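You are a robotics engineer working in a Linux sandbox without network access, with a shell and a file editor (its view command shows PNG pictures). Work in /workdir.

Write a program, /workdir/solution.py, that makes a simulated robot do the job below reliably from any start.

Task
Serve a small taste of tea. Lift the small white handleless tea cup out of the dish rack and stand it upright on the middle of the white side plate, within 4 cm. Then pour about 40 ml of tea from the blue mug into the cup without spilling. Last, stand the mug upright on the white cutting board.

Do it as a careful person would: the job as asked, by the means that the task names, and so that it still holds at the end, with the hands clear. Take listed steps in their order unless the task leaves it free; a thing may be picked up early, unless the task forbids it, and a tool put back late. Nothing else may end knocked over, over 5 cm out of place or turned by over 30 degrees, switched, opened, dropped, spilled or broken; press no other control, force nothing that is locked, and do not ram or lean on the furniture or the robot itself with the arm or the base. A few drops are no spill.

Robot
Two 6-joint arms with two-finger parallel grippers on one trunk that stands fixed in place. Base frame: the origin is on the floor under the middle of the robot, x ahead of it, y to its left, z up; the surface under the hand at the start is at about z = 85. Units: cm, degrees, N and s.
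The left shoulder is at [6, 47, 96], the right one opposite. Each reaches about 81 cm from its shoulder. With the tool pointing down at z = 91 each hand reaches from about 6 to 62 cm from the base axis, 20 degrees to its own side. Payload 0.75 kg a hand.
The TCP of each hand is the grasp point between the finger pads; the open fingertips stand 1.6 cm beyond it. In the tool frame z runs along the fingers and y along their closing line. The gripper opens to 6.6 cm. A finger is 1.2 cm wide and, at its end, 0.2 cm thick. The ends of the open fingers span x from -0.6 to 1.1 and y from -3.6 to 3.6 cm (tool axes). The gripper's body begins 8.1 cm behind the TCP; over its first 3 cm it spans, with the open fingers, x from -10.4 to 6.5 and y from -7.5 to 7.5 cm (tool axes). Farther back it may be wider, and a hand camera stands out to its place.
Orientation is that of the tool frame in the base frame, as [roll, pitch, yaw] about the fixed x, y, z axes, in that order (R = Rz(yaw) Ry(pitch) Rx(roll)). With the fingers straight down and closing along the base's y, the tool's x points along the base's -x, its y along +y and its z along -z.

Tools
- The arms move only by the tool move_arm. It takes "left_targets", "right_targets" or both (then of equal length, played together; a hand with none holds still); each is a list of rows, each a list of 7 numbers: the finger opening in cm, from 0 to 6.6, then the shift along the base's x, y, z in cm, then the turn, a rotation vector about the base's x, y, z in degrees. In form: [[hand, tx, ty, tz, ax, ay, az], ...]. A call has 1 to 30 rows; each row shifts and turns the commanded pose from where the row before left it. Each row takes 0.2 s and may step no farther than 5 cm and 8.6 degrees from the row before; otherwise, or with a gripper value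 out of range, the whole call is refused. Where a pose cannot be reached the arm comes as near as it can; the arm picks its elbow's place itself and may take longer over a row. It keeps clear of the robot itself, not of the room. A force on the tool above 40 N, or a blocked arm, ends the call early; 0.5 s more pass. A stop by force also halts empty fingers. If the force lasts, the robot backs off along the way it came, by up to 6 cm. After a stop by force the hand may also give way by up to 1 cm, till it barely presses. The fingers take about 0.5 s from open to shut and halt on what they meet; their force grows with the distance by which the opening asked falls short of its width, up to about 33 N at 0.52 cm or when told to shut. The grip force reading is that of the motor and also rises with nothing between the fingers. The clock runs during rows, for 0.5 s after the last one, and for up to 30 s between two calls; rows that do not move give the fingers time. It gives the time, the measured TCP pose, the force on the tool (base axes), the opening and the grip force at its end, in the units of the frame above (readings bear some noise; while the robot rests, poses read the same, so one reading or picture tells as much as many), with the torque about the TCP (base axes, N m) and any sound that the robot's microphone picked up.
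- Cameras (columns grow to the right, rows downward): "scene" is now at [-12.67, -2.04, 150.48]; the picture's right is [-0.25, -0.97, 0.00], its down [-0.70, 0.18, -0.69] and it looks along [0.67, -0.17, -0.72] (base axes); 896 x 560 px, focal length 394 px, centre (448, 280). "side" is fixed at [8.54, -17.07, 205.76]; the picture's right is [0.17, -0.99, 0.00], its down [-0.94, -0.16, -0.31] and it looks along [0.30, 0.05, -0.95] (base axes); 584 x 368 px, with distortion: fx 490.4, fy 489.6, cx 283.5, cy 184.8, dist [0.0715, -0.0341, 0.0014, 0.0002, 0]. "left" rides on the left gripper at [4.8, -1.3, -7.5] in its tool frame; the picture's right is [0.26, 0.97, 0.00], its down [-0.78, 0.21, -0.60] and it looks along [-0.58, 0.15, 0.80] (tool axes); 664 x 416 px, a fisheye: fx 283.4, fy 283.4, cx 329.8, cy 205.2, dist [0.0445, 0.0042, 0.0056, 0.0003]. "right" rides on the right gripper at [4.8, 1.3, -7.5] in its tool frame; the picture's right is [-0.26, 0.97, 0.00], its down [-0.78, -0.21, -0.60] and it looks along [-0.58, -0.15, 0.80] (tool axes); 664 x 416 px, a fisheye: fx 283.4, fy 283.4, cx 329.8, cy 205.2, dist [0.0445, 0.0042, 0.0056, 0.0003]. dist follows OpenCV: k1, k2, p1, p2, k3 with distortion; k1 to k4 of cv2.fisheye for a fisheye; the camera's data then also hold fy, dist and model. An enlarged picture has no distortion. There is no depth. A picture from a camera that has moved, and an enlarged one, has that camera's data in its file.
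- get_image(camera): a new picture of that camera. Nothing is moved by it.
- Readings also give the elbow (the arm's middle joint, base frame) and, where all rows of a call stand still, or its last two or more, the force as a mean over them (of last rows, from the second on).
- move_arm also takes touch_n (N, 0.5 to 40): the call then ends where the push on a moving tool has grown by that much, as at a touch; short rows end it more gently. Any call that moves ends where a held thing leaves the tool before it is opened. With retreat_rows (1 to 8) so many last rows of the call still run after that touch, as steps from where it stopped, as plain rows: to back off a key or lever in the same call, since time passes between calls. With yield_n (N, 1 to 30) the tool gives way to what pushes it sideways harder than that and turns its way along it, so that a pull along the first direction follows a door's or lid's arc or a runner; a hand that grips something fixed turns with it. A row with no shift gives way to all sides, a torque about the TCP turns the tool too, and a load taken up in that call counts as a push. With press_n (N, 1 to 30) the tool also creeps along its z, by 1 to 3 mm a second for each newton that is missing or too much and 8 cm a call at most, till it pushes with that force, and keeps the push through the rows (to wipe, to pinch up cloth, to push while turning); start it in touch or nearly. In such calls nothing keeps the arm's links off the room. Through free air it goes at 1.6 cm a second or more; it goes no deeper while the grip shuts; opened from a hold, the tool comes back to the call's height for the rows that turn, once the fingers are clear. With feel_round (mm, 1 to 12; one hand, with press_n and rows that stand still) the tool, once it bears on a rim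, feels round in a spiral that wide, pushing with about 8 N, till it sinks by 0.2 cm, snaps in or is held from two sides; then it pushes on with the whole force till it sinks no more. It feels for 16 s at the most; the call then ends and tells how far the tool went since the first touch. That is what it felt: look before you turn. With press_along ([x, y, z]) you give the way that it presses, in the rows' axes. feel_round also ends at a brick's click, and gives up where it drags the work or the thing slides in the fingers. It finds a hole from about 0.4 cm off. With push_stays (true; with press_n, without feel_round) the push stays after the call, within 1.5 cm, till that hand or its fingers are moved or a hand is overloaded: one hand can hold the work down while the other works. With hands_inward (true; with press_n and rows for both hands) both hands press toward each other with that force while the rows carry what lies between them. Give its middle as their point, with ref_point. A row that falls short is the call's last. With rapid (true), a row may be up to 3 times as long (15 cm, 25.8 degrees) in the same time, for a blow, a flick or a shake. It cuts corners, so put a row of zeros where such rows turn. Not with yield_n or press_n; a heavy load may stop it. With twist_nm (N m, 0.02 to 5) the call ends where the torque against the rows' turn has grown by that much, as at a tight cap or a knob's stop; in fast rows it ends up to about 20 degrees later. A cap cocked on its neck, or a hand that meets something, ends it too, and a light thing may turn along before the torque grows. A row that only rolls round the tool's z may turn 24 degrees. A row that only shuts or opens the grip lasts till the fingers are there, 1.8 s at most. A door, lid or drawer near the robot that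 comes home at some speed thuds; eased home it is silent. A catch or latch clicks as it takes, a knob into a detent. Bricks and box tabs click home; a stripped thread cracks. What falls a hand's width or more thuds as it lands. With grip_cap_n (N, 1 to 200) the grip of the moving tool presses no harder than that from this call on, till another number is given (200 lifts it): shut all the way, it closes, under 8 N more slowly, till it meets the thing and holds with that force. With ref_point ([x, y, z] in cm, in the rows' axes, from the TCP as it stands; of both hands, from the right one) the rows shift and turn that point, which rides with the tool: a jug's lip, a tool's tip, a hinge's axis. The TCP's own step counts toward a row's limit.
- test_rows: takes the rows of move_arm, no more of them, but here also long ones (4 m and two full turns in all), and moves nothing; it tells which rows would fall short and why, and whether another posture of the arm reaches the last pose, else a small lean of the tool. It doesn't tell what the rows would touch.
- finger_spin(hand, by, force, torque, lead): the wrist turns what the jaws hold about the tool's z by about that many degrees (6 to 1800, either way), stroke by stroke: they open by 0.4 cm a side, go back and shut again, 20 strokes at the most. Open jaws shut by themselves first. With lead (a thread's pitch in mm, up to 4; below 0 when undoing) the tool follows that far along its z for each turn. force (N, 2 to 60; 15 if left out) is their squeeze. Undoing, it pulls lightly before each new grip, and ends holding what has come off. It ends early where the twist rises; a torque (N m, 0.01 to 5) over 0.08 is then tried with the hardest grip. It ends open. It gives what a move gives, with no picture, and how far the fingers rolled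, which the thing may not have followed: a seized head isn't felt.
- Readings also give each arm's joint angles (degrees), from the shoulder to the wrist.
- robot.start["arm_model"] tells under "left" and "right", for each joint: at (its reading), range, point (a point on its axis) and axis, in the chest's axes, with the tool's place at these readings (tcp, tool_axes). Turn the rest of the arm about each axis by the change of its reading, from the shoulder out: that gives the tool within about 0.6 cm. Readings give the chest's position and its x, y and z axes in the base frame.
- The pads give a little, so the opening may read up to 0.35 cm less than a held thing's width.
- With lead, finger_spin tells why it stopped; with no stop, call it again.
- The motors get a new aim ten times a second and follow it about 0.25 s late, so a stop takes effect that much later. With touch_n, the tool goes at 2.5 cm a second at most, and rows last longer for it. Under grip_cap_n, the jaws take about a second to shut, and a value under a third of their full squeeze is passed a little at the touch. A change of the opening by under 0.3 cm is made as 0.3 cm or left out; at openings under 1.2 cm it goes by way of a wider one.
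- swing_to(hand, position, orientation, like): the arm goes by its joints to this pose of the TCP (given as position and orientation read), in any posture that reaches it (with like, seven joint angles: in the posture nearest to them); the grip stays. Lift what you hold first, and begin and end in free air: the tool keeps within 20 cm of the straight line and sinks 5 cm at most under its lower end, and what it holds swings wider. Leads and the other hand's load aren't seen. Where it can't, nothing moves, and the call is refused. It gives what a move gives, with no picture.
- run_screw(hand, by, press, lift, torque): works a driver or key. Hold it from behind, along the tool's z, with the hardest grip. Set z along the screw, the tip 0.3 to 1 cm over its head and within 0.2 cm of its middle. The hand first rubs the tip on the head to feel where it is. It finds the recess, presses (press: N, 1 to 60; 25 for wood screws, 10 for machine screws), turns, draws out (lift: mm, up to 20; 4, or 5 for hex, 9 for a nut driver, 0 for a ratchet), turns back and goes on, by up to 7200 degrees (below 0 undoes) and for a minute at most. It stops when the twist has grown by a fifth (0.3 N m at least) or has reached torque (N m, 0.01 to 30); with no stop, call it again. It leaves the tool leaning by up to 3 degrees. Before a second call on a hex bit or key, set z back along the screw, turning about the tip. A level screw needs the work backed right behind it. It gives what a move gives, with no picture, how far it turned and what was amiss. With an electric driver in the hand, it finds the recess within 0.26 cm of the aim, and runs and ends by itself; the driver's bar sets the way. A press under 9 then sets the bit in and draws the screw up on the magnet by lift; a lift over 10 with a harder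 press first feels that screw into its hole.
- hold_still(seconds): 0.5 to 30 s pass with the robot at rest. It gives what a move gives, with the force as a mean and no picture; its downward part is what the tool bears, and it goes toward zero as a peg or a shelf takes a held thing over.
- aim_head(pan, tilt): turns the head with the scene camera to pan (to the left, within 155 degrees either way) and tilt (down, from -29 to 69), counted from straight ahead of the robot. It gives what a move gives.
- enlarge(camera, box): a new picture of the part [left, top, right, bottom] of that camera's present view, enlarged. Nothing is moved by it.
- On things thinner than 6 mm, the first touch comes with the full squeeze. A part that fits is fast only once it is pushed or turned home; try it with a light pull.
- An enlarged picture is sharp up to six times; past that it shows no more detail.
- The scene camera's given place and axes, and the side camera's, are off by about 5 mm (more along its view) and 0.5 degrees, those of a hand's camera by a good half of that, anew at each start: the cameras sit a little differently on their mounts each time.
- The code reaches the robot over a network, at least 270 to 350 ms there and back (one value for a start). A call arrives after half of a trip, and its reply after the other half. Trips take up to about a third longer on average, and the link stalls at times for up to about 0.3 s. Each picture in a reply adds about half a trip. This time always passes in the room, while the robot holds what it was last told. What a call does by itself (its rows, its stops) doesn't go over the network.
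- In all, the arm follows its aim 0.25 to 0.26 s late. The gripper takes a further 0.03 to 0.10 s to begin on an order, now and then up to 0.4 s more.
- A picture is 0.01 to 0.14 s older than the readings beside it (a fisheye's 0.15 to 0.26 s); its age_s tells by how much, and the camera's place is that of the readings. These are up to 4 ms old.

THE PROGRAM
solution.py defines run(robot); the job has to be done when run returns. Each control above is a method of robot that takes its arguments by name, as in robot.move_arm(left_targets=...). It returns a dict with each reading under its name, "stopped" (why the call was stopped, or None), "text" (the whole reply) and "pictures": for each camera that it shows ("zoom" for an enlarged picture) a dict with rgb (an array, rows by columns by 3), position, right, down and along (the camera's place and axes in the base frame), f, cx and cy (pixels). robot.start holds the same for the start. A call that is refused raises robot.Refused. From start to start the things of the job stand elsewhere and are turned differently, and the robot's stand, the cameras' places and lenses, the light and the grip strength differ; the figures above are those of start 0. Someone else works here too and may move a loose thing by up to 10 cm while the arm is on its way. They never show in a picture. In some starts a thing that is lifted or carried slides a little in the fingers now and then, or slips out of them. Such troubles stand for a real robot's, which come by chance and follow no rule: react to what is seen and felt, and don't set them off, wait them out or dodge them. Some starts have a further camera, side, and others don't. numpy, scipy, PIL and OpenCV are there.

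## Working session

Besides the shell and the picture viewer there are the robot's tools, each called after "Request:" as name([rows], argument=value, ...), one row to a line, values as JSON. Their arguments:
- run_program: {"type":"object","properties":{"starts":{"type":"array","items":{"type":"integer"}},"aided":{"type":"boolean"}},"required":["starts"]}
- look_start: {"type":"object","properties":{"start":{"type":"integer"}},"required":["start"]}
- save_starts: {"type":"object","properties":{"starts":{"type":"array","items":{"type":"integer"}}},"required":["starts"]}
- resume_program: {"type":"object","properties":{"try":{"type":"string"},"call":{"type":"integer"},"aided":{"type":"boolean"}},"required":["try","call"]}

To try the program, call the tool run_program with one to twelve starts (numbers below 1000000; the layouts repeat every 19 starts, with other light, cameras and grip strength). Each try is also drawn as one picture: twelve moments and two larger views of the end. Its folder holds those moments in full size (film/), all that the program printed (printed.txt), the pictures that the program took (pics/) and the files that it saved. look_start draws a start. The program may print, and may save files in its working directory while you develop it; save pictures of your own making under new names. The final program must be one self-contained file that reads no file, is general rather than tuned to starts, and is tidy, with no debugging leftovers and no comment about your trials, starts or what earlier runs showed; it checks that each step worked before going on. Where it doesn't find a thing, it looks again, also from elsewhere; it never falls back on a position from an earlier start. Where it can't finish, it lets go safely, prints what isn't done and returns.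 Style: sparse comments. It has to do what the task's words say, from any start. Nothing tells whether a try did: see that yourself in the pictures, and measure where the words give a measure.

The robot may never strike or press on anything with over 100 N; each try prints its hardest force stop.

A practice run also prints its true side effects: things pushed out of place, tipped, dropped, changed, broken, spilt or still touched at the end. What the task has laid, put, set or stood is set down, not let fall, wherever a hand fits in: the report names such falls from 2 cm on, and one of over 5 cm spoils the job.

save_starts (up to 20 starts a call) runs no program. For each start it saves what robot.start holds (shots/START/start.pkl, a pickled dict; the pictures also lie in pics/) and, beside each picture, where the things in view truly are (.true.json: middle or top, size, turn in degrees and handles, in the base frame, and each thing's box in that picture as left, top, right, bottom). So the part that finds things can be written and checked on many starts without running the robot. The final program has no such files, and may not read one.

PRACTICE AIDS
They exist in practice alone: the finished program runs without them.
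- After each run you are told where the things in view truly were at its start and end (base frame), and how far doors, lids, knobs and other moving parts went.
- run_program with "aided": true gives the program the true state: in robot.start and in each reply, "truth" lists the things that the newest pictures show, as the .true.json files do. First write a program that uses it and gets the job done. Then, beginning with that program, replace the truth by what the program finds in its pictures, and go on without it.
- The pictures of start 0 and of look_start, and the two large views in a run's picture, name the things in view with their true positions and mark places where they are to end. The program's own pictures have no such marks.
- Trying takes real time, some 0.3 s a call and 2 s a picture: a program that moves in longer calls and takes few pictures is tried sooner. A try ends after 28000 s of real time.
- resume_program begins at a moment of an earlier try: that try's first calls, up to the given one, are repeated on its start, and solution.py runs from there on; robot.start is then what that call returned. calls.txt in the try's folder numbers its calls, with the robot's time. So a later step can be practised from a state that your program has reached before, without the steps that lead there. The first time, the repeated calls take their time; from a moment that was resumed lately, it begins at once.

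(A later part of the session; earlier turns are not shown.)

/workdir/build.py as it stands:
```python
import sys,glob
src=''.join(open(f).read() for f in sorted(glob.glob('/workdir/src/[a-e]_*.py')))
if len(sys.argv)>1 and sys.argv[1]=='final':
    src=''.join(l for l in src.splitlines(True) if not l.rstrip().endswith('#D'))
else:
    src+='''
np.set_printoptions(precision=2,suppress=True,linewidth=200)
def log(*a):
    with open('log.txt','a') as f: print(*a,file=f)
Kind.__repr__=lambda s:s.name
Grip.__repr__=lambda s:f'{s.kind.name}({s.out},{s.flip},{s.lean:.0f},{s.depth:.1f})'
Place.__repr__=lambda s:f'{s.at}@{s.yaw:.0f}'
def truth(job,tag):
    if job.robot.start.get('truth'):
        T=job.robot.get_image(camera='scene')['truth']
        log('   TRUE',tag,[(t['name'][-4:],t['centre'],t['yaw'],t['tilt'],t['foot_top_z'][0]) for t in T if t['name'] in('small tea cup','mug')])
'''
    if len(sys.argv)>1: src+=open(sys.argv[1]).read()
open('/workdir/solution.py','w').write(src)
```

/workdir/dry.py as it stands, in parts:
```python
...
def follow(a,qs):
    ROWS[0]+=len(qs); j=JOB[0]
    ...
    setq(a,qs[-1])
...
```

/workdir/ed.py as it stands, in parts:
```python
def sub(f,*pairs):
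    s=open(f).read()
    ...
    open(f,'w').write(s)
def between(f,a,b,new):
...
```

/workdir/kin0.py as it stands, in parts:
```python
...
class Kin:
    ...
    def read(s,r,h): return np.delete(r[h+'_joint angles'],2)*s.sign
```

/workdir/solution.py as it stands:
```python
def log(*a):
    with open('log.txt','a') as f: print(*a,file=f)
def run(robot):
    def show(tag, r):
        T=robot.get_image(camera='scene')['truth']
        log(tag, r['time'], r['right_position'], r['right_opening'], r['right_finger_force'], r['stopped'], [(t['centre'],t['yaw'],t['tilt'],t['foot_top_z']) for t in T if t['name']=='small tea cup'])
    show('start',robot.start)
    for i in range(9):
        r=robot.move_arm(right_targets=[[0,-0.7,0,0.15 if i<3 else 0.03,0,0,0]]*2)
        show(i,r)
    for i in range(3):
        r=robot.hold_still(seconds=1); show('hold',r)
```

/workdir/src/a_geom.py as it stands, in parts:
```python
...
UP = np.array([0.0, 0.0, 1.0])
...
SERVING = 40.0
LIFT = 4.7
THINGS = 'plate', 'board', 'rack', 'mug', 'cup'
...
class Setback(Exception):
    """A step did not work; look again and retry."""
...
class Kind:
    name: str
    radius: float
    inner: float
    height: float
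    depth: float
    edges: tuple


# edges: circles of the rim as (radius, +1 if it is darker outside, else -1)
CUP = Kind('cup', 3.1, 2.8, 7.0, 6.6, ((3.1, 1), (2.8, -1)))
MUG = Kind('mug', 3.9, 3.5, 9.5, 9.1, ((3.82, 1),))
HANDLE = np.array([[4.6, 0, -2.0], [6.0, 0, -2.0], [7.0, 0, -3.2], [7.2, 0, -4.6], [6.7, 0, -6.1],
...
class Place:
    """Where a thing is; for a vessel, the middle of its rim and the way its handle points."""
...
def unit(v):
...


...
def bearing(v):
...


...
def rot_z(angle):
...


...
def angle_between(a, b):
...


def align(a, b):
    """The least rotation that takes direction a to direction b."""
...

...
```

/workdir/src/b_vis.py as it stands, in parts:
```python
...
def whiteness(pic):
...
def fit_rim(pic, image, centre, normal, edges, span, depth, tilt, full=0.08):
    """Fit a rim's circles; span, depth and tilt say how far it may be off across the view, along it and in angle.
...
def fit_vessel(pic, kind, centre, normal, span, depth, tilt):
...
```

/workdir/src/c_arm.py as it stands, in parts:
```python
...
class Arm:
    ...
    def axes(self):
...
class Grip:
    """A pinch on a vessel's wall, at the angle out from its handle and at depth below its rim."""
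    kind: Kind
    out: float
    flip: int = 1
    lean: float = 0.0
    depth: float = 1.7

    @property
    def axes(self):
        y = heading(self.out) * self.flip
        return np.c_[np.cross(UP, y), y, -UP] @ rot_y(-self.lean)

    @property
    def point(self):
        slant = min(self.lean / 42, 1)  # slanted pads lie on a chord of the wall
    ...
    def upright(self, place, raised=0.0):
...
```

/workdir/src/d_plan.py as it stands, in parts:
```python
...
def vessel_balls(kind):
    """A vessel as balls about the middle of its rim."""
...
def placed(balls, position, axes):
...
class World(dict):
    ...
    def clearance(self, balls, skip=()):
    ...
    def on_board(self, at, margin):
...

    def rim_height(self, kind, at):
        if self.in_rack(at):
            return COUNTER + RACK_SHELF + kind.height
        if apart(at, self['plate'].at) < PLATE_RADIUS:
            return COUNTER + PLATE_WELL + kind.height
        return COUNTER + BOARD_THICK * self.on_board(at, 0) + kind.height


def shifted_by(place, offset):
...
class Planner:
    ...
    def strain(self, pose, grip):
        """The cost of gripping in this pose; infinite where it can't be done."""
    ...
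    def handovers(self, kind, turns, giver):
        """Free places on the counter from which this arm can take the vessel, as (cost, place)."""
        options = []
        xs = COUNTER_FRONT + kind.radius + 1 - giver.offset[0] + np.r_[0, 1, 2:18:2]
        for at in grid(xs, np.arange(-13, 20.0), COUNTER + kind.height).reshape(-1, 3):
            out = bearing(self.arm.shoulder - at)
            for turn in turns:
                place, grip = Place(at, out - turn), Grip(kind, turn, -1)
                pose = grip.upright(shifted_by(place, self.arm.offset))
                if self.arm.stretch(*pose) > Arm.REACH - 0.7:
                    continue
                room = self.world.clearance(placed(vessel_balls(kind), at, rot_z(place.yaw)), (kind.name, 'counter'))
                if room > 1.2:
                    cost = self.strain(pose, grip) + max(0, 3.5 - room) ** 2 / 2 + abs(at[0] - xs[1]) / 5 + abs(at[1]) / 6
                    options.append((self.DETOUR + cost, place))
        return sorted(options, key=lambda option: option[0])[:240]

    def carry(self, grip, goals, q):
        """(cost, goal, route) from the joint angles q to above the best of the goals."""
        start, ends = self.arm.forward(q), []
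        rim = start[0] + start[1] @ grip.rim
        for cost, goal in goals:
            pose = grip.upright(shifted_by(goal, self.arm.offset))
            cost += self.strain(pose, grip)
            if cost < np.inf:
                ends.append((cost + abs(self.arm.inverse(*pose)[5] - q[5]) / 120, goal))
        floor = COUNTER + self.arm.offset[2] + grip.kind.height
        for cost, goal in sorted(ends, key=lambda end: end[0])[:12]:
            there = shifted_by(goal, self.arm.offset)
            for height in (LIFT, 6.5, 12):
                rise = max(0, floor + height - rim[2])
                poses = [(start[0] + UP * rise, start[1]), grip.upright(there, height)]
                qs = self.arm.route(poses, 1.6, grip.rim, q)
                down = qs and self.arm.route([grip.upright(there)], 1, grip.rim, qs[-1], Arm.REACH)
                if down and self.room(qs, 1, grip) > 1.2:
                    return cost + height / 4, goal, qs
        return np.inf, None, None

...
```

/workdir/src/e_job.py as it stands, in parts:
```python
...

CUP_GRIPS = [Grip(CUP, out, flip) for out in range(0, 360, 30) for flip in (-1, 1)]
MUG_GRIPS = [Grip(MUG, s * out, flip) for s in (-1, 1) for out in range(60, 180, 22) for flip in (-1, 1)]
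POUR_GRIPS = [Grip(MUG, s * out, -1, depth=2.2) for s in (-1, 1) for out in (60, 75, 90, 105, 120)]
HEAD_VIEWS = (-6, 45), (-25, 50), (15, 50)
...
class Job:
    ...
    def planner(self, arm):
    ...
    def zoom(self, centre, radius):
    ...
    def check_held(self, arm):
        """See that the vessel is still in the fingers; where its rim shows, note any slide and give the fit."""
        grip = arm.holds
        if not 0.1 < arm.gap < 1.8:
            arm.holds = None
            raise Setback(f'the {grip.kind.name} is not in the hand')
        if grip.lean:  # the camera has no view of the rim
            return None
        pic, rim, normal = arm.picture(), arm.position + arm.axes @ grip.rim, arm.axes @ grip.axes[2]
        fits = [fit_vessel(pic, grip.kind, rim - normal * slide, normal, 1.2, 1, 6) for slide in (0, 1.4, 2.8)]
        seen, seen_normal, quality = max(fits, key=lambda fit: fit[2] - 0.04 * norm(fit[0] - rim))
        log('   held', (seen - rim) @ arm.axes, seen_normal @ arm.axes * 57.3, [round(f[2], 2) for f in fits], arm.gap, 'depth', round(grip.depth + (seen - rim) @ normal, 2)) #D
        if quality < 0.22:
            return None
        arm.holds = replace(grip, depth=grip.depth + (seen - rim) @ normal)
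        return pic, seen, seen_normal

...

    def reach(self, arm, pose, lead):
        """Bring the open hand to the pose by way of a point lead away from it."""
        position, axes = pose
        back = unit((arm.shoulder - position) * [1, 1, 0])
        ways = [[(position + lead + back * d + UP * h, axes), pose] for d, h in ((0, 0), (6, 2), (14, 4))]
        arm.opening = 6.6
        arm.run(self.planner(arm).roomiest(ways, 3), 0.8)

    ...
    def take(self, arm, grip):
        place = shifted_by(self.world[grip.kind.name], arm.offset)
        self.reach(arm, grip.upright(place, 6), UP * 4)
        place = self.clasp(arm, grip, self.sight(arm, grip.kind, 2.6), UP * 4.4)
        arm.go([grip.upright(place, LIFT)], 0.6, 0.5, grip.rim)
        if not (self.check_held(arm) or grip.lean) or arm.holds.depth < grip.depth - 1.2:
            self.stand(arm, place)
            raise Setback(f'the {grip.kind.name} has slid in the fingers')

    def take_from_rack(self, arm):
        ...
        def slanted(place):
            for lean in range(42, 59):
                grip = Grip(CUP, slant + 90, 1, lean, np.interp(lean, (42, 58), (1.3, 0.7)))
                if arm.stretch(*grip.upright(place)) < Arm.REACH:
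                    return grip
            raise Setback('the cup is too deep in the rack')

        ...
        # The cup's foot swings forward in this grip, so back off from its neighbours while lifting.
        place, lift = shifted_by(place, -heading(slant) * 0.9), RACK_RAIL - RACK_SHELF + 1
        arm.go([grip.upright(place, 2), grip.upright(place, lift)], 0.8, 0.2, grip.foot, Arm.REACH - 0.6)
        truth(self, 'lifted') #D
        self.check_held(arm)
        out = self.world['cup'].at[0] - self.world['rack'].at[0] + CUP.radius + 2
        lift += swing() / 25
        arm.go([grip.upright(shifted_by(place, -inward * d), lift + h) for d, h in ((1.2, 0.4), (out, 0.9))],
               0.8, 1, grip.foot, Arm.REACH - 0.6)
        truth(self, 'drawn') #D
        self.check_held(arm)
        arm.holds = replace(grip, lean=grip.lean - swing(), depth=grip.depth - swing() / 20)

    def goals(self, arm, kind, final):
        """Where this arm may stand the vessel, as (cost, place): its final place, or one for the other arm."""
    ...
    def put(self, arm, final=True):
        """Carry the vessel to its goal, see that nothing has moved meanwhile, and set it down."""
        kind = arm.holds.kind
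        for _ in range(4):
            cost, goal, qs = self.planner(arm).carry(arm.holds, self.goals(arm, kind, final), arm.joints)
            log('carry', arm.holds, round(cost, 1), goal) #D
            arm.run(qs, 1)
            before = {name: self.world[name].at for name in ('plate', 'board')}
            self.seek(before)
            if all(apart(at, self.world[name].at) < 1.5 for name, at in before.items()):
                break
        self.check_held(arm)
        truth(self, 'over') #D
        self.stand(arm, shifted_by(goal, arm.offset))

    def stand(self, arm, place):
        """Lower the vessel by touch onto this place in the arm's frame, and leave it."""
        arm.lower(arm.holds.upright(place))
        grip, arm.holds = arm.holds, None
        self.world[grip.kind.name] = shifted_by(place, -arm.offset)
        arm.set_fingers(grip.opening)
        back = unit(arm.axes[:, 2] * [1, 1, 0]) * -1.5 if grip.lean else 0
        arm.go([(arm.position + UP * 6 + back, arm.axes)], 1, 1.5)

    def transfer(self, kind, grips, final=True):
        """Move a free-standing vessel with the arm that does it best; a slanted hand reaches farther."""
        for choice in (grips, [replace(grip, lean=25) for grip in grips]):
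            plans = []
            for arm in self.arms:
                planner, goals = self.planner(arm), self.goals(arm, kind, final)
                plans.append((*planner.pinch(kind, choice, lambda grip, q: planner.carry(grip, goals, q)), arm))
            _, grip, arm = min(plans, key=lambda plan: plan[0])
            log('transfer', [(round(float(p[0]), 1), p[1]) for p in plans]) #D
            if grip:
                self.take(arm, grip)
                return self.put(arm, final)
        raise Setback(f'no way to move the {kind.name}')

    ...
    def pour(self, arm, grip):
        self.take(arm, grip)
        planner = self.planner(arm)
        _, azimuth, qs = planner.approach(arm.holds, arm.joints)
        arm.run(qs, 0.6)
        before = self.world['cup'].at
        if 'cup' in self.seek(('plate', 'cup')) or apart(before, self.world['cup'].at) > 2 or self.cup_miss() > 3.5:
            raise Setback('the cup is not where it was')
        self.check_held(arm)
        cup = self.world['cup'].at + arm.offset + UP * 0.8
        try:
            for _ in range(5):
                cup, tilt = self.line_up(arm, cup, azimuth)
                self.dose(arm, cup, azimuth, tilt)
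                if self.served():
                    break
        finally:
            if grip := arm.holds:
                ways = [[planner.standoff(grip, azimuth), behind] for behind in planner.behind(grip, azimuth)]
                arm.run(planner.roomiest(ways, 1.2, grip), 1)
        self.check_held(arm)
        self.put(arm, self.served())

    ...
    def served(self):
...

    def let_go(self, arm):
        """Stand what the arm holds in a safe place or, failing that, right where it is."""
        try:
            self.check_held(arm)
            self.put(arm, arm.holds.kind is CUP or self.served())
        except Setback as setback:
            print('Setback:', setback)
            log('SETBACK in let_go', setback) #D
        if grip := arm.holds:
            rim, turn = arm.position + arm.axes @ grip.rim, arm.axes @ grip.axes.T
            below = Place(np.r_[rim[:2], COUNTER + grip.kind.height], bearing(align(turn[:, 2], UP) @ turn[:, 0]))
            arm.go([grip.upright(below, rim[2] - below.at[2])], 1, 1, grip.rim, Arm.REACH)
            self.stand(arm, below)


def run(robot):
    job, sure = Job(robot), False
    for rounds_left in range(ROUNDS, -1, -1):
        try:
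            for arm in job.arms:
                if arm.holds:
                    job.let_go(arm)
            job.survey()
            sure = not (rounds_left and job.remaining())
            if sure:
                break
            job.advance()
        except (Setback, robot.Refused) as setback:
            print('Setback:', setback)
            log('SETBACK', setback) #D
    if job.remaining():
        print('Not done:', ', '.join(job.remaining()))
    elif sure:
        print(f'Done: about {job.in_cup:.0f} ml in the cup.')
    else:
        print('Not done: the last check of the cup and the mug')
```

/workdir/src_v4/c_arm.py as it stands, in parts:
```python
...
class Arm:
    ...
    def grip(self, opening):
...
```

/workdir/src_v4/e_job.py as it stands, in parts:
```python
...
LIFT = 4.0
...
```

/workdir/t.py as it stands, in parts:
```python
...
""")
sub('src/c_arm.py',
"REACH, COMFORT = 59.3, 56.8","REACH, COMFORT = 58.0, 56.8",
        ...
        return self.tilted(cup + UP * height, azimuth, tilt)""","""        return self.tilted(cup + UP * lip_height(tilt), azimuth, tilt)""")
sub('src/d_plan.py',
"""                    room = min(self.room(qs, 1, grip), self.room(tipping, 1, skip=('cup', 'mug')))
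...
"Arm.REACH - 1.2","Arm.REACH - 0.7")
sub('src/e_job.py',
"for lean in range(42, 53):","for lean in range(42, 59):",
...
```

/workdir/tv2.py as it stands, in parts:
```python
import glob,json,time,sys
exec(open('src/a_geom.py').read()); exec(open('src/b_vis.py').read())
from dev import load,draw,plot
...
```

View /tmp/m3.png

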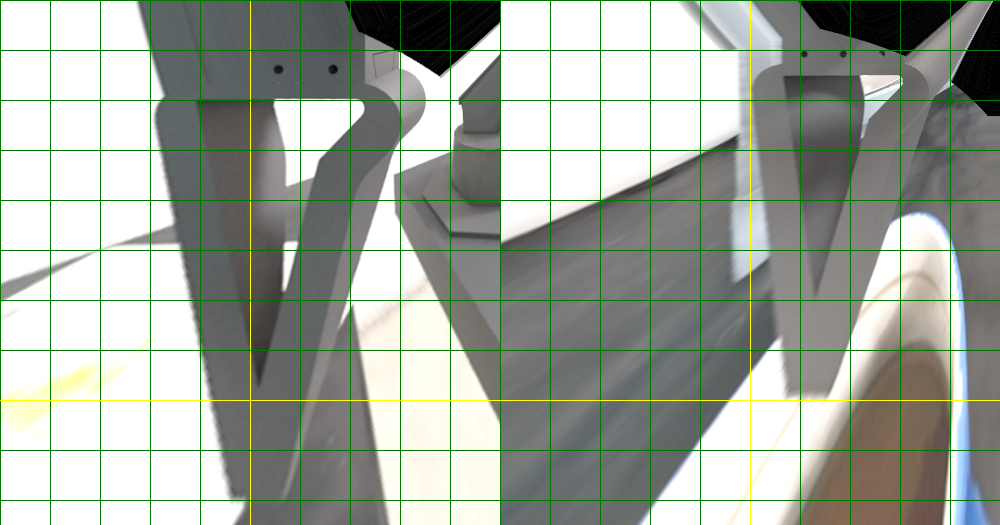

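```bash
cd /workdir; rm -rf src_v5; cp -r src src_v5; cat ed.py; grep -n LIFT src_v4/a_geom.py; python3 - <<'E'
from ed import *
import inspect
sub('src/a_geom.py','LIFT = 4.7','LIFT = 3.5')
sub('src/c_arm.py','''    flip: int = 1
    lean: float = 0.0
    depth: float = 1.7
''','''    flip: int
    depth: float
    lean: float = 0.0
''')
sub('src/d_plan.py','Grip(kind, turn, -1)','Grip(kind, turn, -1, kind.pinch)')
sub('src/a_geom.py','''    depth: float
    edges: tuple
''','''    depth: float
    pinch: float
    edges: tuple
''')
sub('src/a_geom.py',"6.6, ((3.1, 1)","6.6, 3.2, ((3.1, 1)")
sub('src/a_geom.py',"9.1, ((3.82, 1)","9.1, 3.8, ((3.82, 1)")
sub('src/e_job.py','Grip(CUP, out, flip)','Grip(CUP, out, flip, CUP.pinch)')
sub('src/e_job.py','Grip(MUG, s * out, flip)','Grip(MUG, s * out, flip, MUG.pinch)')
sub('src/e_job.py','-1, depth=2.2)','-1, MUG.pinch)')
sub('src/e_job.py','Grip(CUP, slant + 90, 1, lean, np.interp(lean, (42, 58), (1.3, 0.7)))','Grip(CUP, slant + 90, 1, np.interp(lean, (42, 58), (1.3, 0.7)), lean)')
sub('src/e_job.py','replace(grip, lean=25)','replace(grip, depth=2.2, lean=25)')
sub('src/e_job.py','grip.upright(place, 6), UP * 4)','grip.upright(place, grip.depth + 4.3), UP * 4)')
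sub('src/e_job.py','2.6), UP * 4.4)','2.6), UP * (grip.depth + 2.7))')
sub('src/e_job.py','arm.position + UP * 6 + back','arm.position + UP * (grip.depth + 4.5) + back')
sub('src/e_job.py','for slide in (0, 1.4, 2.8)]','for slide in (0, 1.2, 2.4, 3.6)]')
sub('src/e_job.py',"        if not (self.check_held(arm) or grip.lean) or arm.holds.depth < grip.depth - 1.2:","        truth(self, 'taken') #D\n        if not (self.check_held(arm) or grip.lean) or arm.holds.depth < grip.depth - 1.2:")
E
python3 build.py; python3 dry.py -j8 2>&1 | tail -22 | cut -c1-200
```

```text
def sub(f,*pairs):
    s=open(f).read()
    for a,b in zip(pairs[::2],pairs[1::2]):
        assert s.count(a)==1,(f,a,s.count(a)); s=s.replace(a,b)
    open(f,'w').write(s)
def between(f,a,b,new):
    s=open(f).read(); i=s.index(a); j=s.index(b,i) if b else len(s); open(f,'w').write(s[:i]+new+s[j:])
0 r:cup(132,1,L42)->35,9@20 r:mug(-148,-1)->29,-6@-156 l:mug(-90,-1)->29,-5@172 r:mug(170,-1)->38,-40@120 rows 464 room (-2.4, 'clasp', 'take', 1) 5s 
1 r:cup(132,1,L42)->38,15@30 r:mug(82,-1)->30,-1@-168 l:mug(-60,-1)->30,-1@172 r:mug(60,1)->37,-31@150 rows 457 room (-2.4, 'clasp', 'take', 1) 6s 
2 r:cup(132,1,L42)->37,11@20 r:mug(148,-1)->29,-4@-169 l:mug(-75,-1)->29,-3@171 r:mug(-60,1)->40,-46@120 rows 465 room (-2.4, 'clasp', 'take', 1) 6s 
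3 r:cup(132,1,L42)->36,11@20 r:mug(60,1)->29,-5@10 l:mug(105,-1)->29,-5@-8 r:mug(148,1)->41,-44@-60 rows 462 room (-2.4, 'clasp', 'take', 1) 5s 
4 r:cup(132,1,L42)->29,9@-15 l:cup(180,-1)->35,24@10 l:mug(-120,-1)->30,0@-48 r:mug(-148,1)->41,-37@-90 rows 417 room (-2.4, 'clasp', 'take', 2) 7s 
5 r:cup(132,1,L42)->29,6@0 l:cup(60,1)->35,20@20 l:mug(120,-1)->30,-1@62 r:mug(-104,-1)->38,-40@0 rows 449 room (-2.4, 'clasp', 'take', 2) 7s 
6 r:cup(132,1,L42)->36,15@30 r:mug(-82,1)->30,-2@-138 l:mug(-60,-1)->30,-1@173 r:mug(60,1)->41,-43@120 rows 456 room (-2.4, 'clasp', 'take', 1) 7s 
7 r:cup(132,1,L42)->30,0@15 l:cup(90,1)->38,17@40 r:mug(148,1)->30,0@42 l:mug(75,-1)->30,1@134 r:mug(126,-1)->41,-34@90 rows 500 room (-2.4, 'clasp', 'take', 2) 18s 
8 r:cup(132,1,L42)->30,1@15 l:cup(90,1)->34,23@40 l:mug(-120,-1)->30,0@-48 r:mug(-104,1)->47,-39@-90 rows 453 room (-2.4, 'clasp', 'take', 2) 10s 
9 r:cup(132,1,L42)->38,15@30 r:mug(-60,1)->30,-0@-138 l:mug(-60,-1)->29,3@-44 r:mug(-126,1)->39,-41@-90 rows 405 room (-2.4, 'clasp', 'take', 1) 7s 
10 r:cup(132,1,L42)->37,14@30 r:mug(126,1)->30,-2@12 l:mug(105,-1)->30,-3@29 r:mug(-60,-1)->42,-41@-30 rows 451 room (-2.4, 'clasp', 'take', 1) 6s 
11 r:cup(132,1,L42)->29,12@0 l:cup(180,-1)->38,24@20 l:mug(-60,-1)->29,3@-43 r:mug(-60,-1)->35,-33@-90 rows 447 room (-2.4, 'clasp', 'take', 2) 7s 
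12 r:cup(132,1,L42)->39,11@20 r:mug(-60,-1)->29,-3@10 l:mug(105,-1)->29,-3@-9 r:mug(-60,-1)->36,-38@-60 rows 455 room (-2.4, 'clasp', 'take', 1) 6s 
13 r:cup(132,1,L42)->29,3@15 l:cup(90,1)->39,19@40 r:mug(126,-1)->30,-1@-166 l:mug(-60,-1)->30,3@-46 r:mug(-60,-1)->38,-35@-90 rows 489 room (-2.4, 'clasp', 'take', 2) 16s 
14 r:cup(132,1,L42)->30,1@15 l:cup(60,1)->38,19@40 r:mug(82,-1)->30,1@-168 l:mug(-60,-1)->29,4@-45 r:mug(-60,-1)->41,-46@-120 rows 487 room (-2.4, 'clasp', 'take', 2) 22s 
15 r:cup(132,1,L51)->30,1@-45 l:cup(150,1)->37,22@-20 r:mug(60,1)->30,1@-169 l:mug(-60,-1)->30,4@-44 r:mug(-82,1)->40,-36@-90 rows 527 room (-2.4, 'clasp', 'take', 2) 17s 
16 r:cup(132,1,L42)->36,11@20 r:mug(-60,1)->29,-5@-170 l:mug(-75,-1)->29,-3@171 r:mug(-170,-1)->37,-34@120 rows 446 room (-2.4, 'clasp', 'take', 1) 6s 
17 r:cup(132,1,L42)->30,0@15 l:cup(180,-1)->40,25@40 r:mug(126,1)->30,0@42 l:mug(120,-1)->30,1@94 r:mug(104,1)->40,-37@60 rows 494 room (-2.4, 'clasp', 'take', 2) 21s 
18 r:cup(132,1,L42)->38,13@30 r:mug(148,1)->30,-2@12 l:mug(105,-1)->30,-3@31 r:mug(-60,-1)->44,-40@-30 rows 449 room (-2.4, 'clasp', 'take', 1) 7s 
```

```bash
cd /workdir; cat > /tmp/s.py <<'E'
import re,glob,numpy as np
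np.set_printoptions(precision=2,suppress=True,linewidth=200)
V=lambda s:np.array(s.split(),float)
rows=[]
for d in sorted(glob.glob('runs/02[4689]_start*')):
    L=open(d+'/log.txt').read()
    R=[]
    for m in re.finditer(r'by arm \[(.*?)\] by hand cam \[(.*?)\] (\S+)\n   by head \[(.*?)\] tilt (\S+) hand (\S+) \[(.*?)\]',L):
        a,h,q,e=V(m[1]),V(m[2]),float(m[3]),V(m[4]); qq=max(map(float,m[7].split(',')))
        R.append((a,h,q,e,qq))
    if not R: continue
    view=np.array([50,18,-52.]); view/=np.linalg.norm(view)
    ac=lambda v:np.linalg.norm(v-view*(v@view))
    print(d[5:],len(R),'head-arm across',np.array([ac(e-a) for a,h,q,e,qq in R]).round(1)[:5],'hand-head across',np.array([ac(h-[0,0,0.8]-e) for a,h,q,e,qq in R]).round(1)[:5],'qh',[round(r[2]*100) for r in R][:5],'along',np.array([(h-[0,0,.8]-e)@view for a,h,q,e,qq in R]).round(1)[:3])
E
python3 /tmp/s.py | cut -c1-190
```

```text
026_start101 3 head-arm across [0.5 0.5 0.5] hand-head across [0.4 0.4 0.6] qh [39, 36, 33] along [0.1 0.2 0.3]
026_start102 3 head-arm across [0.2 0.2 0.2] hand-head across [0.9 0.9 0.7] qh [44, 36, 33] along [0.4 0.5 0.3]
026_start103 3 head-arm across [1.9 1.9 1.9] hand-head across [0.3 0.8 0.4] qh [39, 41, 33] along [0.3 0.8 0.7]
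026_start104 3 head-arm across [0.7 0.8 0.8] hand-head across [0.6 0.5 0.3] qh [35, 34, 47] along [0.5 0.3 0.2]
026_start105 3 head-arm across [0.7 0.8 0.8] hand-head across [0.7 0.8 0.6] qh [44, 38, 35] along [-0.   0.1 -0.2]
026_start106 2 head-arm across [1.2 1.2] hand-head across [0.6 0.5] qh [40, 27] along [0.8 0.8]
026_start107 5 head-arm across [0.5 0.4 0.5 0.5 0.5] hand-head across [1.2 1.4 1.  1.2 1. ] qh [47, 38, 37, 34, 35] along [-0.4 -0.1 -0.4]
026_start108 4 head-arm across [1.4 1.4 1.  0.9] hand-head across [0.2 0.3 0.1 0.2] qh [29, 43, 32, 38] along [-0.2  0.3  0.1]
026_start109 3 head-arm across [0.2 0.2 0.2] hand-head across [0.4 0.7 0.5] qh [27, 35, 31] along [-0.2  0.3 -0. ]
026_start110 3 head-arm across [0.3 0.2 0.2] hand-head across [1.1 1.  0.9] qh [41, 36, 39] along [0.3 0.5 0.3]
028_start102 3 head-arm across [0.3 0.3 0.4] hand-head across [1.  1.  0.7] qh [44, 38, 36] along [0.5 0.3 0.2]
028_start107 3 head-arm across [0.3 0.3 0.4] hand-head across [1.4 1.2 1.2] qh [36, 35, 36] along [-0.1 -0.1 -0.1]
028_start12 3 head-arm across [0.6 0.7 0.6] hand-head across [1.5 1.1 1.1] qh [43, 32, 32] along [0.2 0.1 0. ]
028_start125 1 head-arm across [1.] hand-head across [0.5] qh [35] along [0.6]
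028_start127 3 head-arm across [1.3 1.3 1.3] hand-head across [0.4 0.3 0.3] qh [38, 42, 33] along [0.5 0.6 0.6]
028_start131 4 head-arm across [1.6 1.6 1.7 1.6] hand-head across [0.2 0.4 0.3 0.3] qh [37, 28, 49, 33] along [0.6 0.5 0.5]
028_start132 3 head-arm across [1.5 1.4 1.4] hand-head across [0.3 0.4 0.3] qh [37, 46, 42] along [0.6 0.5 0.3]
028_start133 3 head-arm across [0.5 0.4 0.6] hand-head across [0.1 0.1 0.4] qh [35, 39, 32] along [0.7 0.4 1.2]
029_start153 5 head-arm across [1.3 1.3 1.3 1.4 1.3] hand-head across [0.5 0.3 0.2 0.8 1.2] qh [30, 47, 41, 48, 30] along [-0.3  0.4  0.3]
029_start154 3 head-arm across [1. 1. 1.] hand-head across [0.3 0.3 0.5] qh [34, 38, 41] along [0.1 0.2 0.2]
029_start155 4 head-arm across [1.3 1.2 1.2 1.3] hand-head across [0.4 0.6 0.7 0.4] qh [31, 38, 45, 39] along [-0.   0.6  0.6]
029_start156 8 head-arm across [1.7 1.8 1.9 1.9 1.8] hand-head across [0.9 3.7 1.2 3.6 1.3] qh [35, 40, 25, 40, 26] along [0.2 0.5 0.9]
029_start157 3 head-arm across [0.7 0.6 0.7] hand-head across [0.3 0.2 0.6] qh [37, 31, 37] along [-0.1  0.1  0.2]
029_start158 3 head-arm across [0.6 0.4 0.5] hand-head across [0.5 0.4 0.4] qh [34, 32, 38] along [0.5 0.7 0.4]
029_start160 3 head-arm across [1.5 1.5 1.5] hand-head across [0.3 0.3 0.5] qh [42, 33, 39] along [0.2 0.3 0.6]
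029_start161 3 head-arm across [0.7 0.7 0.7] hand-head across [0.5 0.3 0.7] qh [36, 36, 42] along [0.2 0.1 0.4]
029_start162 2 head-arm across [0.4 0.4] hand-head across [0.8 0.7] qh [36, 39] along [0.3 0.3]
029_start167 3 head-arm across [0.5 0.5 0.6] hand-head across [1.2 0.9 0.9] qh [37, 28, 34] along [0. 0. 0.]
```

```bash
cd /workdir; python3 - <<'E'
from ed import *
between('src/e_job.py',"        # Estimates of the mug's rim minus the cup's","        downhill = unit(",'''        # Estimates of the mug's rim minus the cup's, each with its weights
        estimates = [(rim - arm.offset - cup, np.eye(3))]

        def fused():
            return np.linalg.solve(sum(w for _, w in estimates), sum(w @ d for d, w in estimates))
        pic = self.zoom(cup + UP * 4, 9)
        fits = [fit_vessel(pic, MUG, cup + fused(), rot_z(turn) @ normal, 2.8, 1, 5) for turn in (0, -4, 4)]
        seen, seen_normal, quality = max(fits, key=lambda fit: fit[2])
        log('   by arm', fused(), 'by head', seen - cup, 'tilt', round(angle_between(seen_normal, UP), 1), 'hand', round(angle_between(normal, UP), 1), [round(f[2], 2) for f in fits]) #D
        if quality > 0.35:
            view = unit(seen - pic['position'])
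            estimates.append((seen - cup, 25 * np.eye(3) - 24.5 * np.outer(view, view)))
            normal = seen_normal
        raised = rim - UP * 0.8
        below, _, quality = fit_rim(hand_pic, whiteness(hand_pic), raised - fused(), UP, CUP.edges[1:], 1.6, 1.5, 4)
        log('   fused', fused(), 'by hand cam', raised - below, round(quality, 2)) #D
        if quality > 0.25 and norm(raised - below - fused()) < 2.2:
            estimates.append((raised - below, np.diag([4.0, 4.0, 1.0])))
''')
E
python3 build.py; python3 -c "import solution"
```

```text
(no output)
```

Request:
run_program(starts=[166,156,161,107], aided=true)

```text
start 166: the program ran to its end; ended at 371 s after 217 calls; force stops 0; side effects: none; picture: runs/032_start166/film.png
truly, at the start (base frame, cm): small tea cup middle [58.0, -7.8, 93.2], turned -90.0 degrees; side plate top [37.2, 18.1, 85.6], turned -109.0 degrees; mug middle [31.5, -18.2, 89.7], turned 151.0 degrees; board top [40.7, -46.9, 86.1], turned -40.0 degrees; beaded rice bowl middle [62.1, -16.3, 123.6], turned -60.0 degrees; plastic board middle [40.7, -46.9, 85.5], turned -40.0 degrees; beaded rice bowl middle [60.3, -17.8, 92.8], turned -90.0 degrees; dish rack middle [63.0, -4.3, 106.0], turned -90.0 degrees; side plate middle [37.2, 18.1, 86.0], turned -109.0 degrees
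truly, at the end (base frame, cm): small tea cup middle [36.7, 17.8, 89.1], turned -57.0 degrees; side plate top [37.2, 18.1, 85.6], turned -109.0 degrees; mug middle [39.8, -48.0, 90.8], turned -97.0 degrees; board top [40.7, -46.9, 86.1], turned -40.0 degrees; plastic board middle [40.7, -46.9, 85.5], turned -40.0 degrees; side plate middle [37.2, 18.1, 86.0], turned -109.0 degrees
truly, parts that move: rice cooker heat dial turns from 210 (shut) to 0 (open) degrees: 210 at the start, 210 to 210 on the way, 210 at the end; left store cupboard door turns from 0 (shut) to 108 (open) degrees: 0 at the start, 0 to 0 on the way, 0 at the end
Done: about 44 ml in the cup.

start 156: the program ran to its end; ended at 320 s after 202 calls; force stops 0; side effects: none; picture: runs/032_start156/film.png
truly, at the start (base frame, cm): small tea cup middle [58.0, -2.8, 93.2], turned -90.0 degrees; side plate top [35.9, 23.6, 85.6], turned 71.0 degrees; mug middle [33.6, -1.6, 89.7], turned -42.0 degrees; board top [40.5, -36.7, 86.1], turned -3.0 degrees; side plate middle [35.9, 23.6, 86.0], turned 71.0 degrees; beaded rice bowl middle [62.1, -11.3, 123.6], turned -60.0 degrees; dish rack middle [63.0, 0.7, 106.0], turned -90.0 degrees; cream soup bowl middle [60.2, 6.5, 97.8], turned -90.0 degrees; cream soup bowl middle [60.2, 6.4, 96.4], turned -90.0 degrees; cream soup bowl middle [60.2, 6.5, 95.1], turned -90.0 degrees; cream soup bowl middle [60.3, 6.5, 93.7], turned -90.0 degrees; cream soup bowl middle [60.3, 6.5, 92.4], turned -90.0 degrees; beaded rice bowl middle [60.3, -12.8, 92.8], turned -90.0 degrees; plastic board middle [40.5, -36.7, 85.5], turned -3.0 degrees
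truly, at the end (base frame, cm): small tea cup middle [35.0, 24.4, 89.1], turned -52.0 degrees; side plate top [35.9, 23.6, 85.6], turned 71.0 degrees; mug middle [42.4, -36.8, 90.8], turned 31.0 degrees; board top [40.5, -36.7, 86.1], turned -3.0 degrees; plastic board middle [40.5, -36.7, 85.5], turned -3.0 degrees; side plate middle [35.9, 23.6, 86.0], turned 71.0 degrees; scrubbing brush middle [63.0, -52.7, 89.2], turned -90.0 degrees
truly, parts that move: rice cooker heat dial turns from 210 (shut) to 0 (open) degrees: 210 at the start, 210 to 210 on the way, 210 at the end; left store cupboard door turns from 0 (shut) to 108 (open) degrees: 0 at the start, 0 to 0 on the way, 0 at the end
Done: about 37 ml in the cup.

start 161: the program ran to its end; ended at 418 s after 249 calls; force stops 0; side effects: none; picture: runs/032_start161/film.png
truly, at the start (base frame, cm): small tea cup middle [58.0, -2.8, 93.2], turned -90.0 degrees; side plate top [38.8, 16.0, 85.6], turned 11.0 degrees; mug middle [40.8, -16.1, 89.7], turned -166.0 degrees; board top [39.5, -40.9, 86.1], turned 33.0 degrees; beaded rice bowl middle [62.1, -11.3, 123.6], turned -60.0 degrees; plastic board middle [39.5, -40.9, 85.5], turned 33.0 degrees; beaded rice bowl middle [60.3, -12.8, 92.8], turned -90.0 degrees; dish rack middle [63.0, 0.8, 106.0], turned -90.0 degrees
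truly, at the end (base frame, cm): small tea cup middle [38.6, 14.2, 89.1], turned -28.0 degrees; side plate top [38.8, 16.0, 85.6], turned 11.0 degrees; mug middle [40.4, -42.0, 90.8], turned -50.0 degrees; plastic board middle [39.5, -40.9, 85.5], turned 33.0 degrees; side plate middle [38.8, 16.0, 86.0], turned 11.0 degrees; scrubbing brush middle [63.0, -52.7, 89.2], turned -90.0 degrees
truly, parts that move: rice cooker heat dial turns from 210 (shut) to 0 (open) degrees: 210 at the start, 210 to 210 on the way, 210 at the end; left store cupboard door turns from 0 (shut) to 108 (open) degrees: 0 at the start, 0 to 0 on the way, 0 at the end
Done: about 36 ml in the cup.

start 107: the program ran to its end; ended at 380 s after 226 calls; force stops 0; side effects: none; picture: runs/032_start107/film.png
truly, at the start (base frame, cm): small tea cup middle [58.0, -2.8, 93.2], turned -90.0 degrees; side plate top [40.4, 10.7, 85.6], turned -89.0 degrees; mug middle [36.5, -7.6, 89.7], turned 73.0 degrees; board top [36.0, -38.7, 86.1], turned 101.0 degrees; beaded rice bowl middle [62.1, -11.3, 123.6], turned -60.0 degrees; plastic board middle [36.0, -38.7, 85.5], turned 101.0 degrees; beaded rice bowl middle [60.3, -12.8, 92.8], turned -90.0 degrees; dish rack middle [63.0, 0.7, 106.0], turned -90.0 degrees
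truly, at the end (base frame, cm): small tea cup middle [39.6, 9.8, 89.1], turned -51.0 degrees; side plate top [40.4, 10.7, 85.6], turned -89.0 degrees; mug middle [34.5, -36.9, 90.8], turned 125.0 degrees; board top [36.0, -38.7, 86.1], turned 101.0 degrees; plastic board middle [36.0, -38.7, 85.5], turned 101.0 degrees; scrubbing brush middle [63.0, -52.7, 89.2], turned -90.0 degrees
truly, parts that move: rice cooker heat dial turns from 210 (shut) to 0 (open) degrees: 210 at the start, 210 to 210 on the way, 210 at the end
Setback: the left arm stopped in row 7 (left hand): the held thing left the tool; the commanded pose is now the measured one
Setback: the mug is not in the hand
Done: about 38 ml in the cup.
```

```bash
cd /workdir; cat > lg.sh <<'E'
#!/bin/bash
# compact view of a try's log
grep -E "DOSE|SETBACK|STOP|held|touched|STEP| gap [0-9.]+ \[|TRUE${2:+|$2}" runs/$1/log.txt | sed -E "s/ +/ /g; s/\[ /[/g; s/held \[([^]]*)\] \[([^ ]+ [^ ]+) [^]]*\] \[([^]]*)\] ([0-9.]+) depth/held \1 |\2| q \3 g \4 d/; s/[(),']//g; s/STEP the //" | cut -c1-150
E
chmod +x lg.sh; for s in 166 107; do echo == $s; ./lg.sh 032_start$s; done
```

```text
== 166
cup on the middle of the plate
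 gap 0.76 [-0.03 0.21 0.51]
 TRUE lifted [ cup [57.7 -8.5 100.9] -92.0 6 97.0 mug [31.5 -18.2 89.7] 151.0 0 85.0]
 TRUE drawn [ cup [46.3 -8.6 102.4] -91.0 8 98.4 mug [31.5 -18.2 89.7] 151.0 0 85.0]
 TRUE over [ cup [30.1 -0.2 92.5] -76.0 2 88.8 mug [31.5 -18.2 89.7] 151.0 0 85.0]
 touched [-0. 0.06 -0.03]
cup on the middle of the plate
 gap 0.36 [0.16 0.2 0.02]
 TRUE taken [ cup [30.1 -0.3 92.0] -76.0 0 88.5 mug [31.5 -18.2 89.7] 151.0 0 85.0]
 held 0.24 -0.18 0.03 |-0.07 0.86| q 0.45 0.45 0.32 0.2 g 0.36 d 3.17
 held 0.25 -0.16 0.06 |-0.5 1.31| q 0.41 0.42 0.25 0.19 g 0.36 d 3.11
 TRUE over [ cup [36.8 17.8 92.9] -56.0 0 89.4 mug [31.5 -18.2 89.7] 151.0 0 85.0]
 touched [0.1 -0.04 -0.21]
tea in the cup
 gap 0.65 [0.06 -0.08 -0.15]
 TRUE taken [ cup [36.7 17.8 89.1] -57.0 0 85.6 mug [31.2 -18.1 93.1] 156.0 4 88.1]
 held 0.26 0.28 -0.29 |-2.24 0.08| q 0.54 0.33 0.08 0.14 g 0.54 d 4.09
 held 0.26 0.31 -0.02 |-1.46 -0.47| q 0.47 0.41 0.14 0.09 g 0.54 d 4.1
 TRUE over [ cup [36.7 17.8 89.1] -57.0 0 85.6 mug [28.9 0.1 92.9] -166.0 3 87.9]
 touched [0.18 -0.02 0.22]
tea in the cup
 gap 0.54 [0.09 -0.08 0.07]
 TRUE taken [ cup [36.7 17.8 89.1] -57.0 0 85.6 mug [29.0 0.3 93.3] -155.0 1 88.4]
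 held 0.51 -0.36 -0.06 |0.38 0.09| q 0.45 0.33 0.31 0.16 g 0.54 d 3.86
 held 0.32 -0.28 0.21 |-3.99 0.93| q 0.42 0.39 0.25 0.18 g 0.47 d 3.64
 held 0.33 -0.31 -0.03 |-3.95 1.| q 0.45 0.36 0.17 0.11 g 0.47 d 3.67
 held 0.27 -0.35 0.03 |-3.96 0.83| q 0.53 0.37 0.18 0.11 g 0.47 d 3.64
DOSE tea 69.7 wanted 24.8 peak 78.6 tilt 61.2 poured 20.0 total 20.0 lag 1.0
 held 0.27 -0.41 -0.01 |-4.09 0.88| q 0.5 0.33 0.17 0.09 g 0.47 d 3.65
DOSE tea 49.7 wanted 18.0 peak 81.8 tilt 61.1 poured 23.6 total 43.6 lag -0.6
 held 0.25 -0.33 0.02 |-4.52 0.97| q 0.36 0.19 0.23 0.1 g 0.5 d 3.63
 held 0.25 -0.27 0.  |-4.29 0.95| q 0.45 0.45 0.14 0.13 g 0.5 d 3.63
 TRUE over [ cup [36.7 17.8 89.1] -57.0 0 85.6 mug [31.2 1.0 93.1] -36.0 3 88.0]
 touched [-0.16 -0.1 -0.01]
mug on the board
 gap 0.58 [-0.13 0.09 0.05]
 TRUE taken [ cup [36.7 17.8 89.1] -57.0 0 85.6 mug [31.0 0.6 92.5] -48.0 2 87.5]
 held 0.66 0.5 0.6  |1.97 1.27| q 0.29 0.42 0.24 0.18 g 0.4 d 3.2
 held 0.51 0.37 0.14 |0.67 0.9| q 0.47 0.47 0.16 0.13 g 0.4 d 3.05
 TRUE over [ cup [36.7 17.8 89.1] -57.0 0 85.6 mug [39.5 -48.7 95.2] -101.0 3 90.1]
 touched [0.11 0.07 -0.51]
== 107
cup on the middle of the plate
 gap 1.34 [0.07 0.09 0.53]
 TRUE lifted [ cup [57.7 -3.2 101.3] -80.0 11 97.1 mug [36.5 -7.6 89.7] 73.0 0 85.0]
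 TRUE drawn [ cup [46.1 -2.8 101.1] -80.0 6 97.3 mug [36.5 -7.6 89.7] 73.0 0 85.0]
 TRUE over [ cup [40.0 11.0 92.3] -60.0 7 88.4 mug [36.5 -7.6 89.7] 73.0 0 85.0]
 touched [0.06 0.16 0.93]
tea in the cup
 gap 0.41 [-0.02 0.1 0.17]
 TRUE taken [ cup [39.6 9.8 89.1] -51.0 0 85.6 mug [36.6 -7.5 92.8] 74.0 2 87.9]
 held -0.03 0.09 0.02 |-1. -0.34| q 0.72 0.59 0.11 0.08 g 0.39 d 3.78
 held -0.08 0.09 0.06 |-1.06 -0.33| q 0.71 0.5 0.14 0.09 g 0.39 d 3.72
 TRUE over [ cup [39.6 9.8 89.1] -51.0 0 85.6 mug [32.2 -3.7 93.1] 11.0 2 88.1]
 touched [0.15 0.03 0.14]
tea in the cup
 gap 0.53 [-0.18 -0.04 -0.06]
 TRUE taken [ cup [39.6 9.8 89.1] -51.0 0 85.6 mug [32.1 -3.4 93.1] 12.0 2 88.2]
 held -0.06 -0.26 -0.1  |-3.4 1.66| q 0.39 0.29 0.07 0.12 g 0.53 d 3.9
STOP stopped in row 7 left hand: the held thing left the tool; the commanded pose is now the measured one [40.19 -7.59 99.33] 57.1
SETBACK the left arm stopped in row 7 left hand: the held thing left the tool; the commanded pose is now the measured one
SETBACK in let_go the mug is not in the hand
tea in the cup
 gap 0.44 [-0.07 0.2 -0.04]
 TRUE taken [ cup [39.6 9.8 89.1] -51.0 0 85.6 mug [38.0 -10.0 93.3] 149.0 4 88.2]
 held -0.06 0.12 -0.18 |-0.69 -0.25| q 0.5 0.37 0.13 0.1 g 0.37 d 3.98
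 held -0.01 0.16 0.04 |-1.08 -0.04| q 0.52 0.51 0.24 0.07 g 0.37 d 3.94
 TRUE over [ cup [39.6 9.8 89.1] -51.0 0 85.6 mug [27.8 -3.1 93.3] -177.0 4 88.1]
 touched [0.09 0.03 0.28]
tea in the cup
 gap 0.49 [-0.29 0.03 -0.05]
 TRUE taken [ cup [39.6 9.8 89.1] -51.0 0 85.6 mug [27.7 -2.7 92.9] -169.0 4 87.8]
 held -0.03 -0.35 -0.15 |-3.78 0.63| q 0.3 0.17 0.07 0.12 g 0.37 d 3.95
 held -0.11 -0.15 0.02 |-4.17 0.65| q 0.44 0.42 0.13 0.12 g 0.37 d 3.94
 held -0.11 -0.15 0.32 |-4.15 0.63| q 0.28 0.43 0.14 0.1 g 0.36 d 3.62
 held -0.12 -0.06 0.04 |-5.33 0.2| q 0.47 0.49 0.08 0.12 g 0.36 d 3.58
DOSE tea 59.3 wanted 24.8 peak 80.6 tilt 62.9 poured 28.8 total 28.8 lag -0.9
 held -0.07 -0.16 -0.05 |-4.82 0.85| q 0.47 0.28 0.1 0.07 g 0.37 d 3.63
DOSE tea 30.4 wanted 10.1 peak 82.0 tilt 62.6 poured 10.3 total 39.2 lag -1.3
 held -0.09 -0.07 0.35 |-5.87 1.3| q 0.41 0.34 0.16 0.07 g 0.36 d 3.28
 held 0.01 -0.24 1.47 |-6.69 1.11| q 0.46 0.49 0.38 0.25 g 0.37 d 1.81
 TRUE over [ cup [39.6 9.8 89.1] -51.0 0 85.6 mug [28.2 -2.1 91.0] -179.0 5 85.8]
 touched [0.13 0.05 0.27]
mug on the board
 gap 0.42 [0.1 0.02 -0.19]
 TRUE taken [ cup [39.6 9.8 89.1] -51.0 0 85.6 mug [28.6 -2.3 93.1] -178.0 2 88.1]
 held -0.01 -0.25 -0.47 |-1.87 -3.24| q 0.51 0.33 0.19 0.08 g 0.42 d 4.27
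 held 0.06 -0.16 0.06 |-1.8 -3.11| q 0.6 0.48 0.19 0.09 g 0.42 d 4.21
 TRUE over [ cup [39.6 9.8 89.1] -51.0 0 85.6 mug [34.9 -37.2 94.8] 123.0 2 89.9]
 touched [0.19 0.05 -0.07]
```

```bash
cd /workdir; python3 - <<'E'
from ed import *
sub('src/d_plan.py','''    def rim_height(self, kind, at):''','''    def room_for(self, kind, place):
        """The free room around a vessel that stands here, on the bare counter or wholly on the board."""
        skip = kind.name, 'counter', *['board'] * self.on_board(place.at, kind.radius + 0.5)
        return self.clearance(placed(vessel_balls(kind), place.at, rot_z(place.yaw)), skip)

    def rim_height(self, kind, at):''',
'''                room = self.world.clearance(placed(vessel_balls(kind), at, rot_z(place.yaw)), (kind.name, 'counter'))
''','''                room = self.world.room_for(kind, place)
''',
'''    def carry(self, grip, goals, q):''','''    def may_stand(self, grip, place):
        """Whether the held vessel may be left at this place in the arm's frame."""
        seen = shifted_by(place, -self.arm.offset)
        return (seen.at[0] > COUNTER_FRONT + grip.kind.radius and self.world.room_for(grip.kind, seen) > 1
                and self.strain(grip.upright(place), grip) < np.inf)

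    def carry(self, grip, goals, q):''')
sub('src/e_job.py','''    def reach(self, arm, pose, lead):''','''    def convey(self, arm, qs, tolerance):
        """Carry in short stretches, so that a vessel that has dropped in the fingers is not dragged along."""
        grip = arm.holds
        if not qs:
            raise Setback(f'no way to carry the {grip.kind.name}')
        path = [position + axes @ grip.rim for position, axes in map(arm.forward, qs)]
        marks = np.cumsum(norm(np.diff(path, axis=0), axis=1)) // 4.5
        *stretches, last = np.split(np.array(qs), np.flatnonzero(np.diff(marks)) + 2)
        for stretch in stretches:
            arm.follow(stretch)
            if self.check_held(arm) and arm.holds.depth < grip.depth - 1.3:
                raise Setback(f'the {grip.kind.name} has slid in the fingers')
        arm.run(last, tolerance)

    def reach(self, arm, pose, lead):''',
'''            cost, goal, qs = self.planner(arm).carry(arm.holds, self.goals(arm, kind, final), arm.joints)
            log('carry', arm.holds, round(cost, 1), goal) #D
            arm.run(qs, 1)
''','''            _, goal, qs = self.planner(arm).carry(arm.holds, self.goals(arm, kind, final), arm.joints)
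            log('carry', arm.holds, round(_, 1), goal) #D
            self.convey(arm, qs, 1)
''',
'''        arm.run(qs, 0.6)
''','''        self.convey(arm, qs, 0.6)
''',
'''               0.8, 1, grip.foot, Arm.REACH - 0.6)''','''               0.35, 1, grip.foot, Arm.REACH - 0.6)''')
between('src/e_job.py','    def let_go(self, arm):','\n\ndef run(robot):','''    def beneath(self, arm):
        """The place right below the held vessel, in the arm's frame."""
        grip = arm.holds
        rim, turn = arm.position + arm.axes @ grip.rim, arm.axes @ grip.axes.T
        height = self.world.rim_height(grip.kind, rim - arm.offset) + arm.offset[2]
        return Place(np.r_[rim[:2], height], bearing(align(turn[:, 2], UP) @ turn[:, 0]))

    def let_go(self, arm):
        """Stand what the arm holds right below; where that is unsafe, try to carry it to its goal first."""
        try:
            self.check_held(arm)
            if not self.planner(arm).may_stand(arm.holds, self.beneath(arm)):
                self.put(arm, arm.holds.kind is CUP or self.served())
        except Setback as setback:
            print('Setback:', setback)
            log('SETBACK in let_go', setback) #D
        if grip := arm.holds:
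            below, rim = self.beneath(arm), arm.position + arm.axes @ grip.rim
            arm.go([grip.upright(below, min(rim[2] - below.at[2], LIFT))], 1, 1, grip.rim, Arm.REACH)
            self.stand(arm, below)
''')
E
sed -n 1,200p dry.py | grep -n "check_held\|def \|class " | head -30
```

```text
7:def layout(i):
15:class R:
17:def setq(a,q):
21:def follow(a,qs):
28:def lower(a,pose): a.go([pose],1,1,limit=58)
30:class J(Job):
31:    def survey(s):
34:    def seek(s,*a): return []
35:    def locate_cup(s): s.in_cup=40; return True
36:    def sight(s,arm,kind,t): return shifted_by(s.world[kind.name],arm.offset)
37:    def check_held(s,*a): return True
38:    def measure_lip(s,arm): return UP*lip_height(60),60
39:    def stand(s,arm,g):
51:    def nudge(name):
```

```bash
cd /workdir; python3 - <<'E'
from ed import *
sub('src/e_job.py','min(rim[2] - below.at[2], LIFT))','rim[2] - below.at[2])')
E
python3 build.py; python3 dry.py -j8 2>&1 | tail -19 | cut -c1-150 | awk '{print $1,$(NF-7),$(NF-6),$NF}' | tr '\n' ';'
```

```text
awk: cmd. line:1: (FILENAME=- FNR=1) fatal: attempt to access field -1
```

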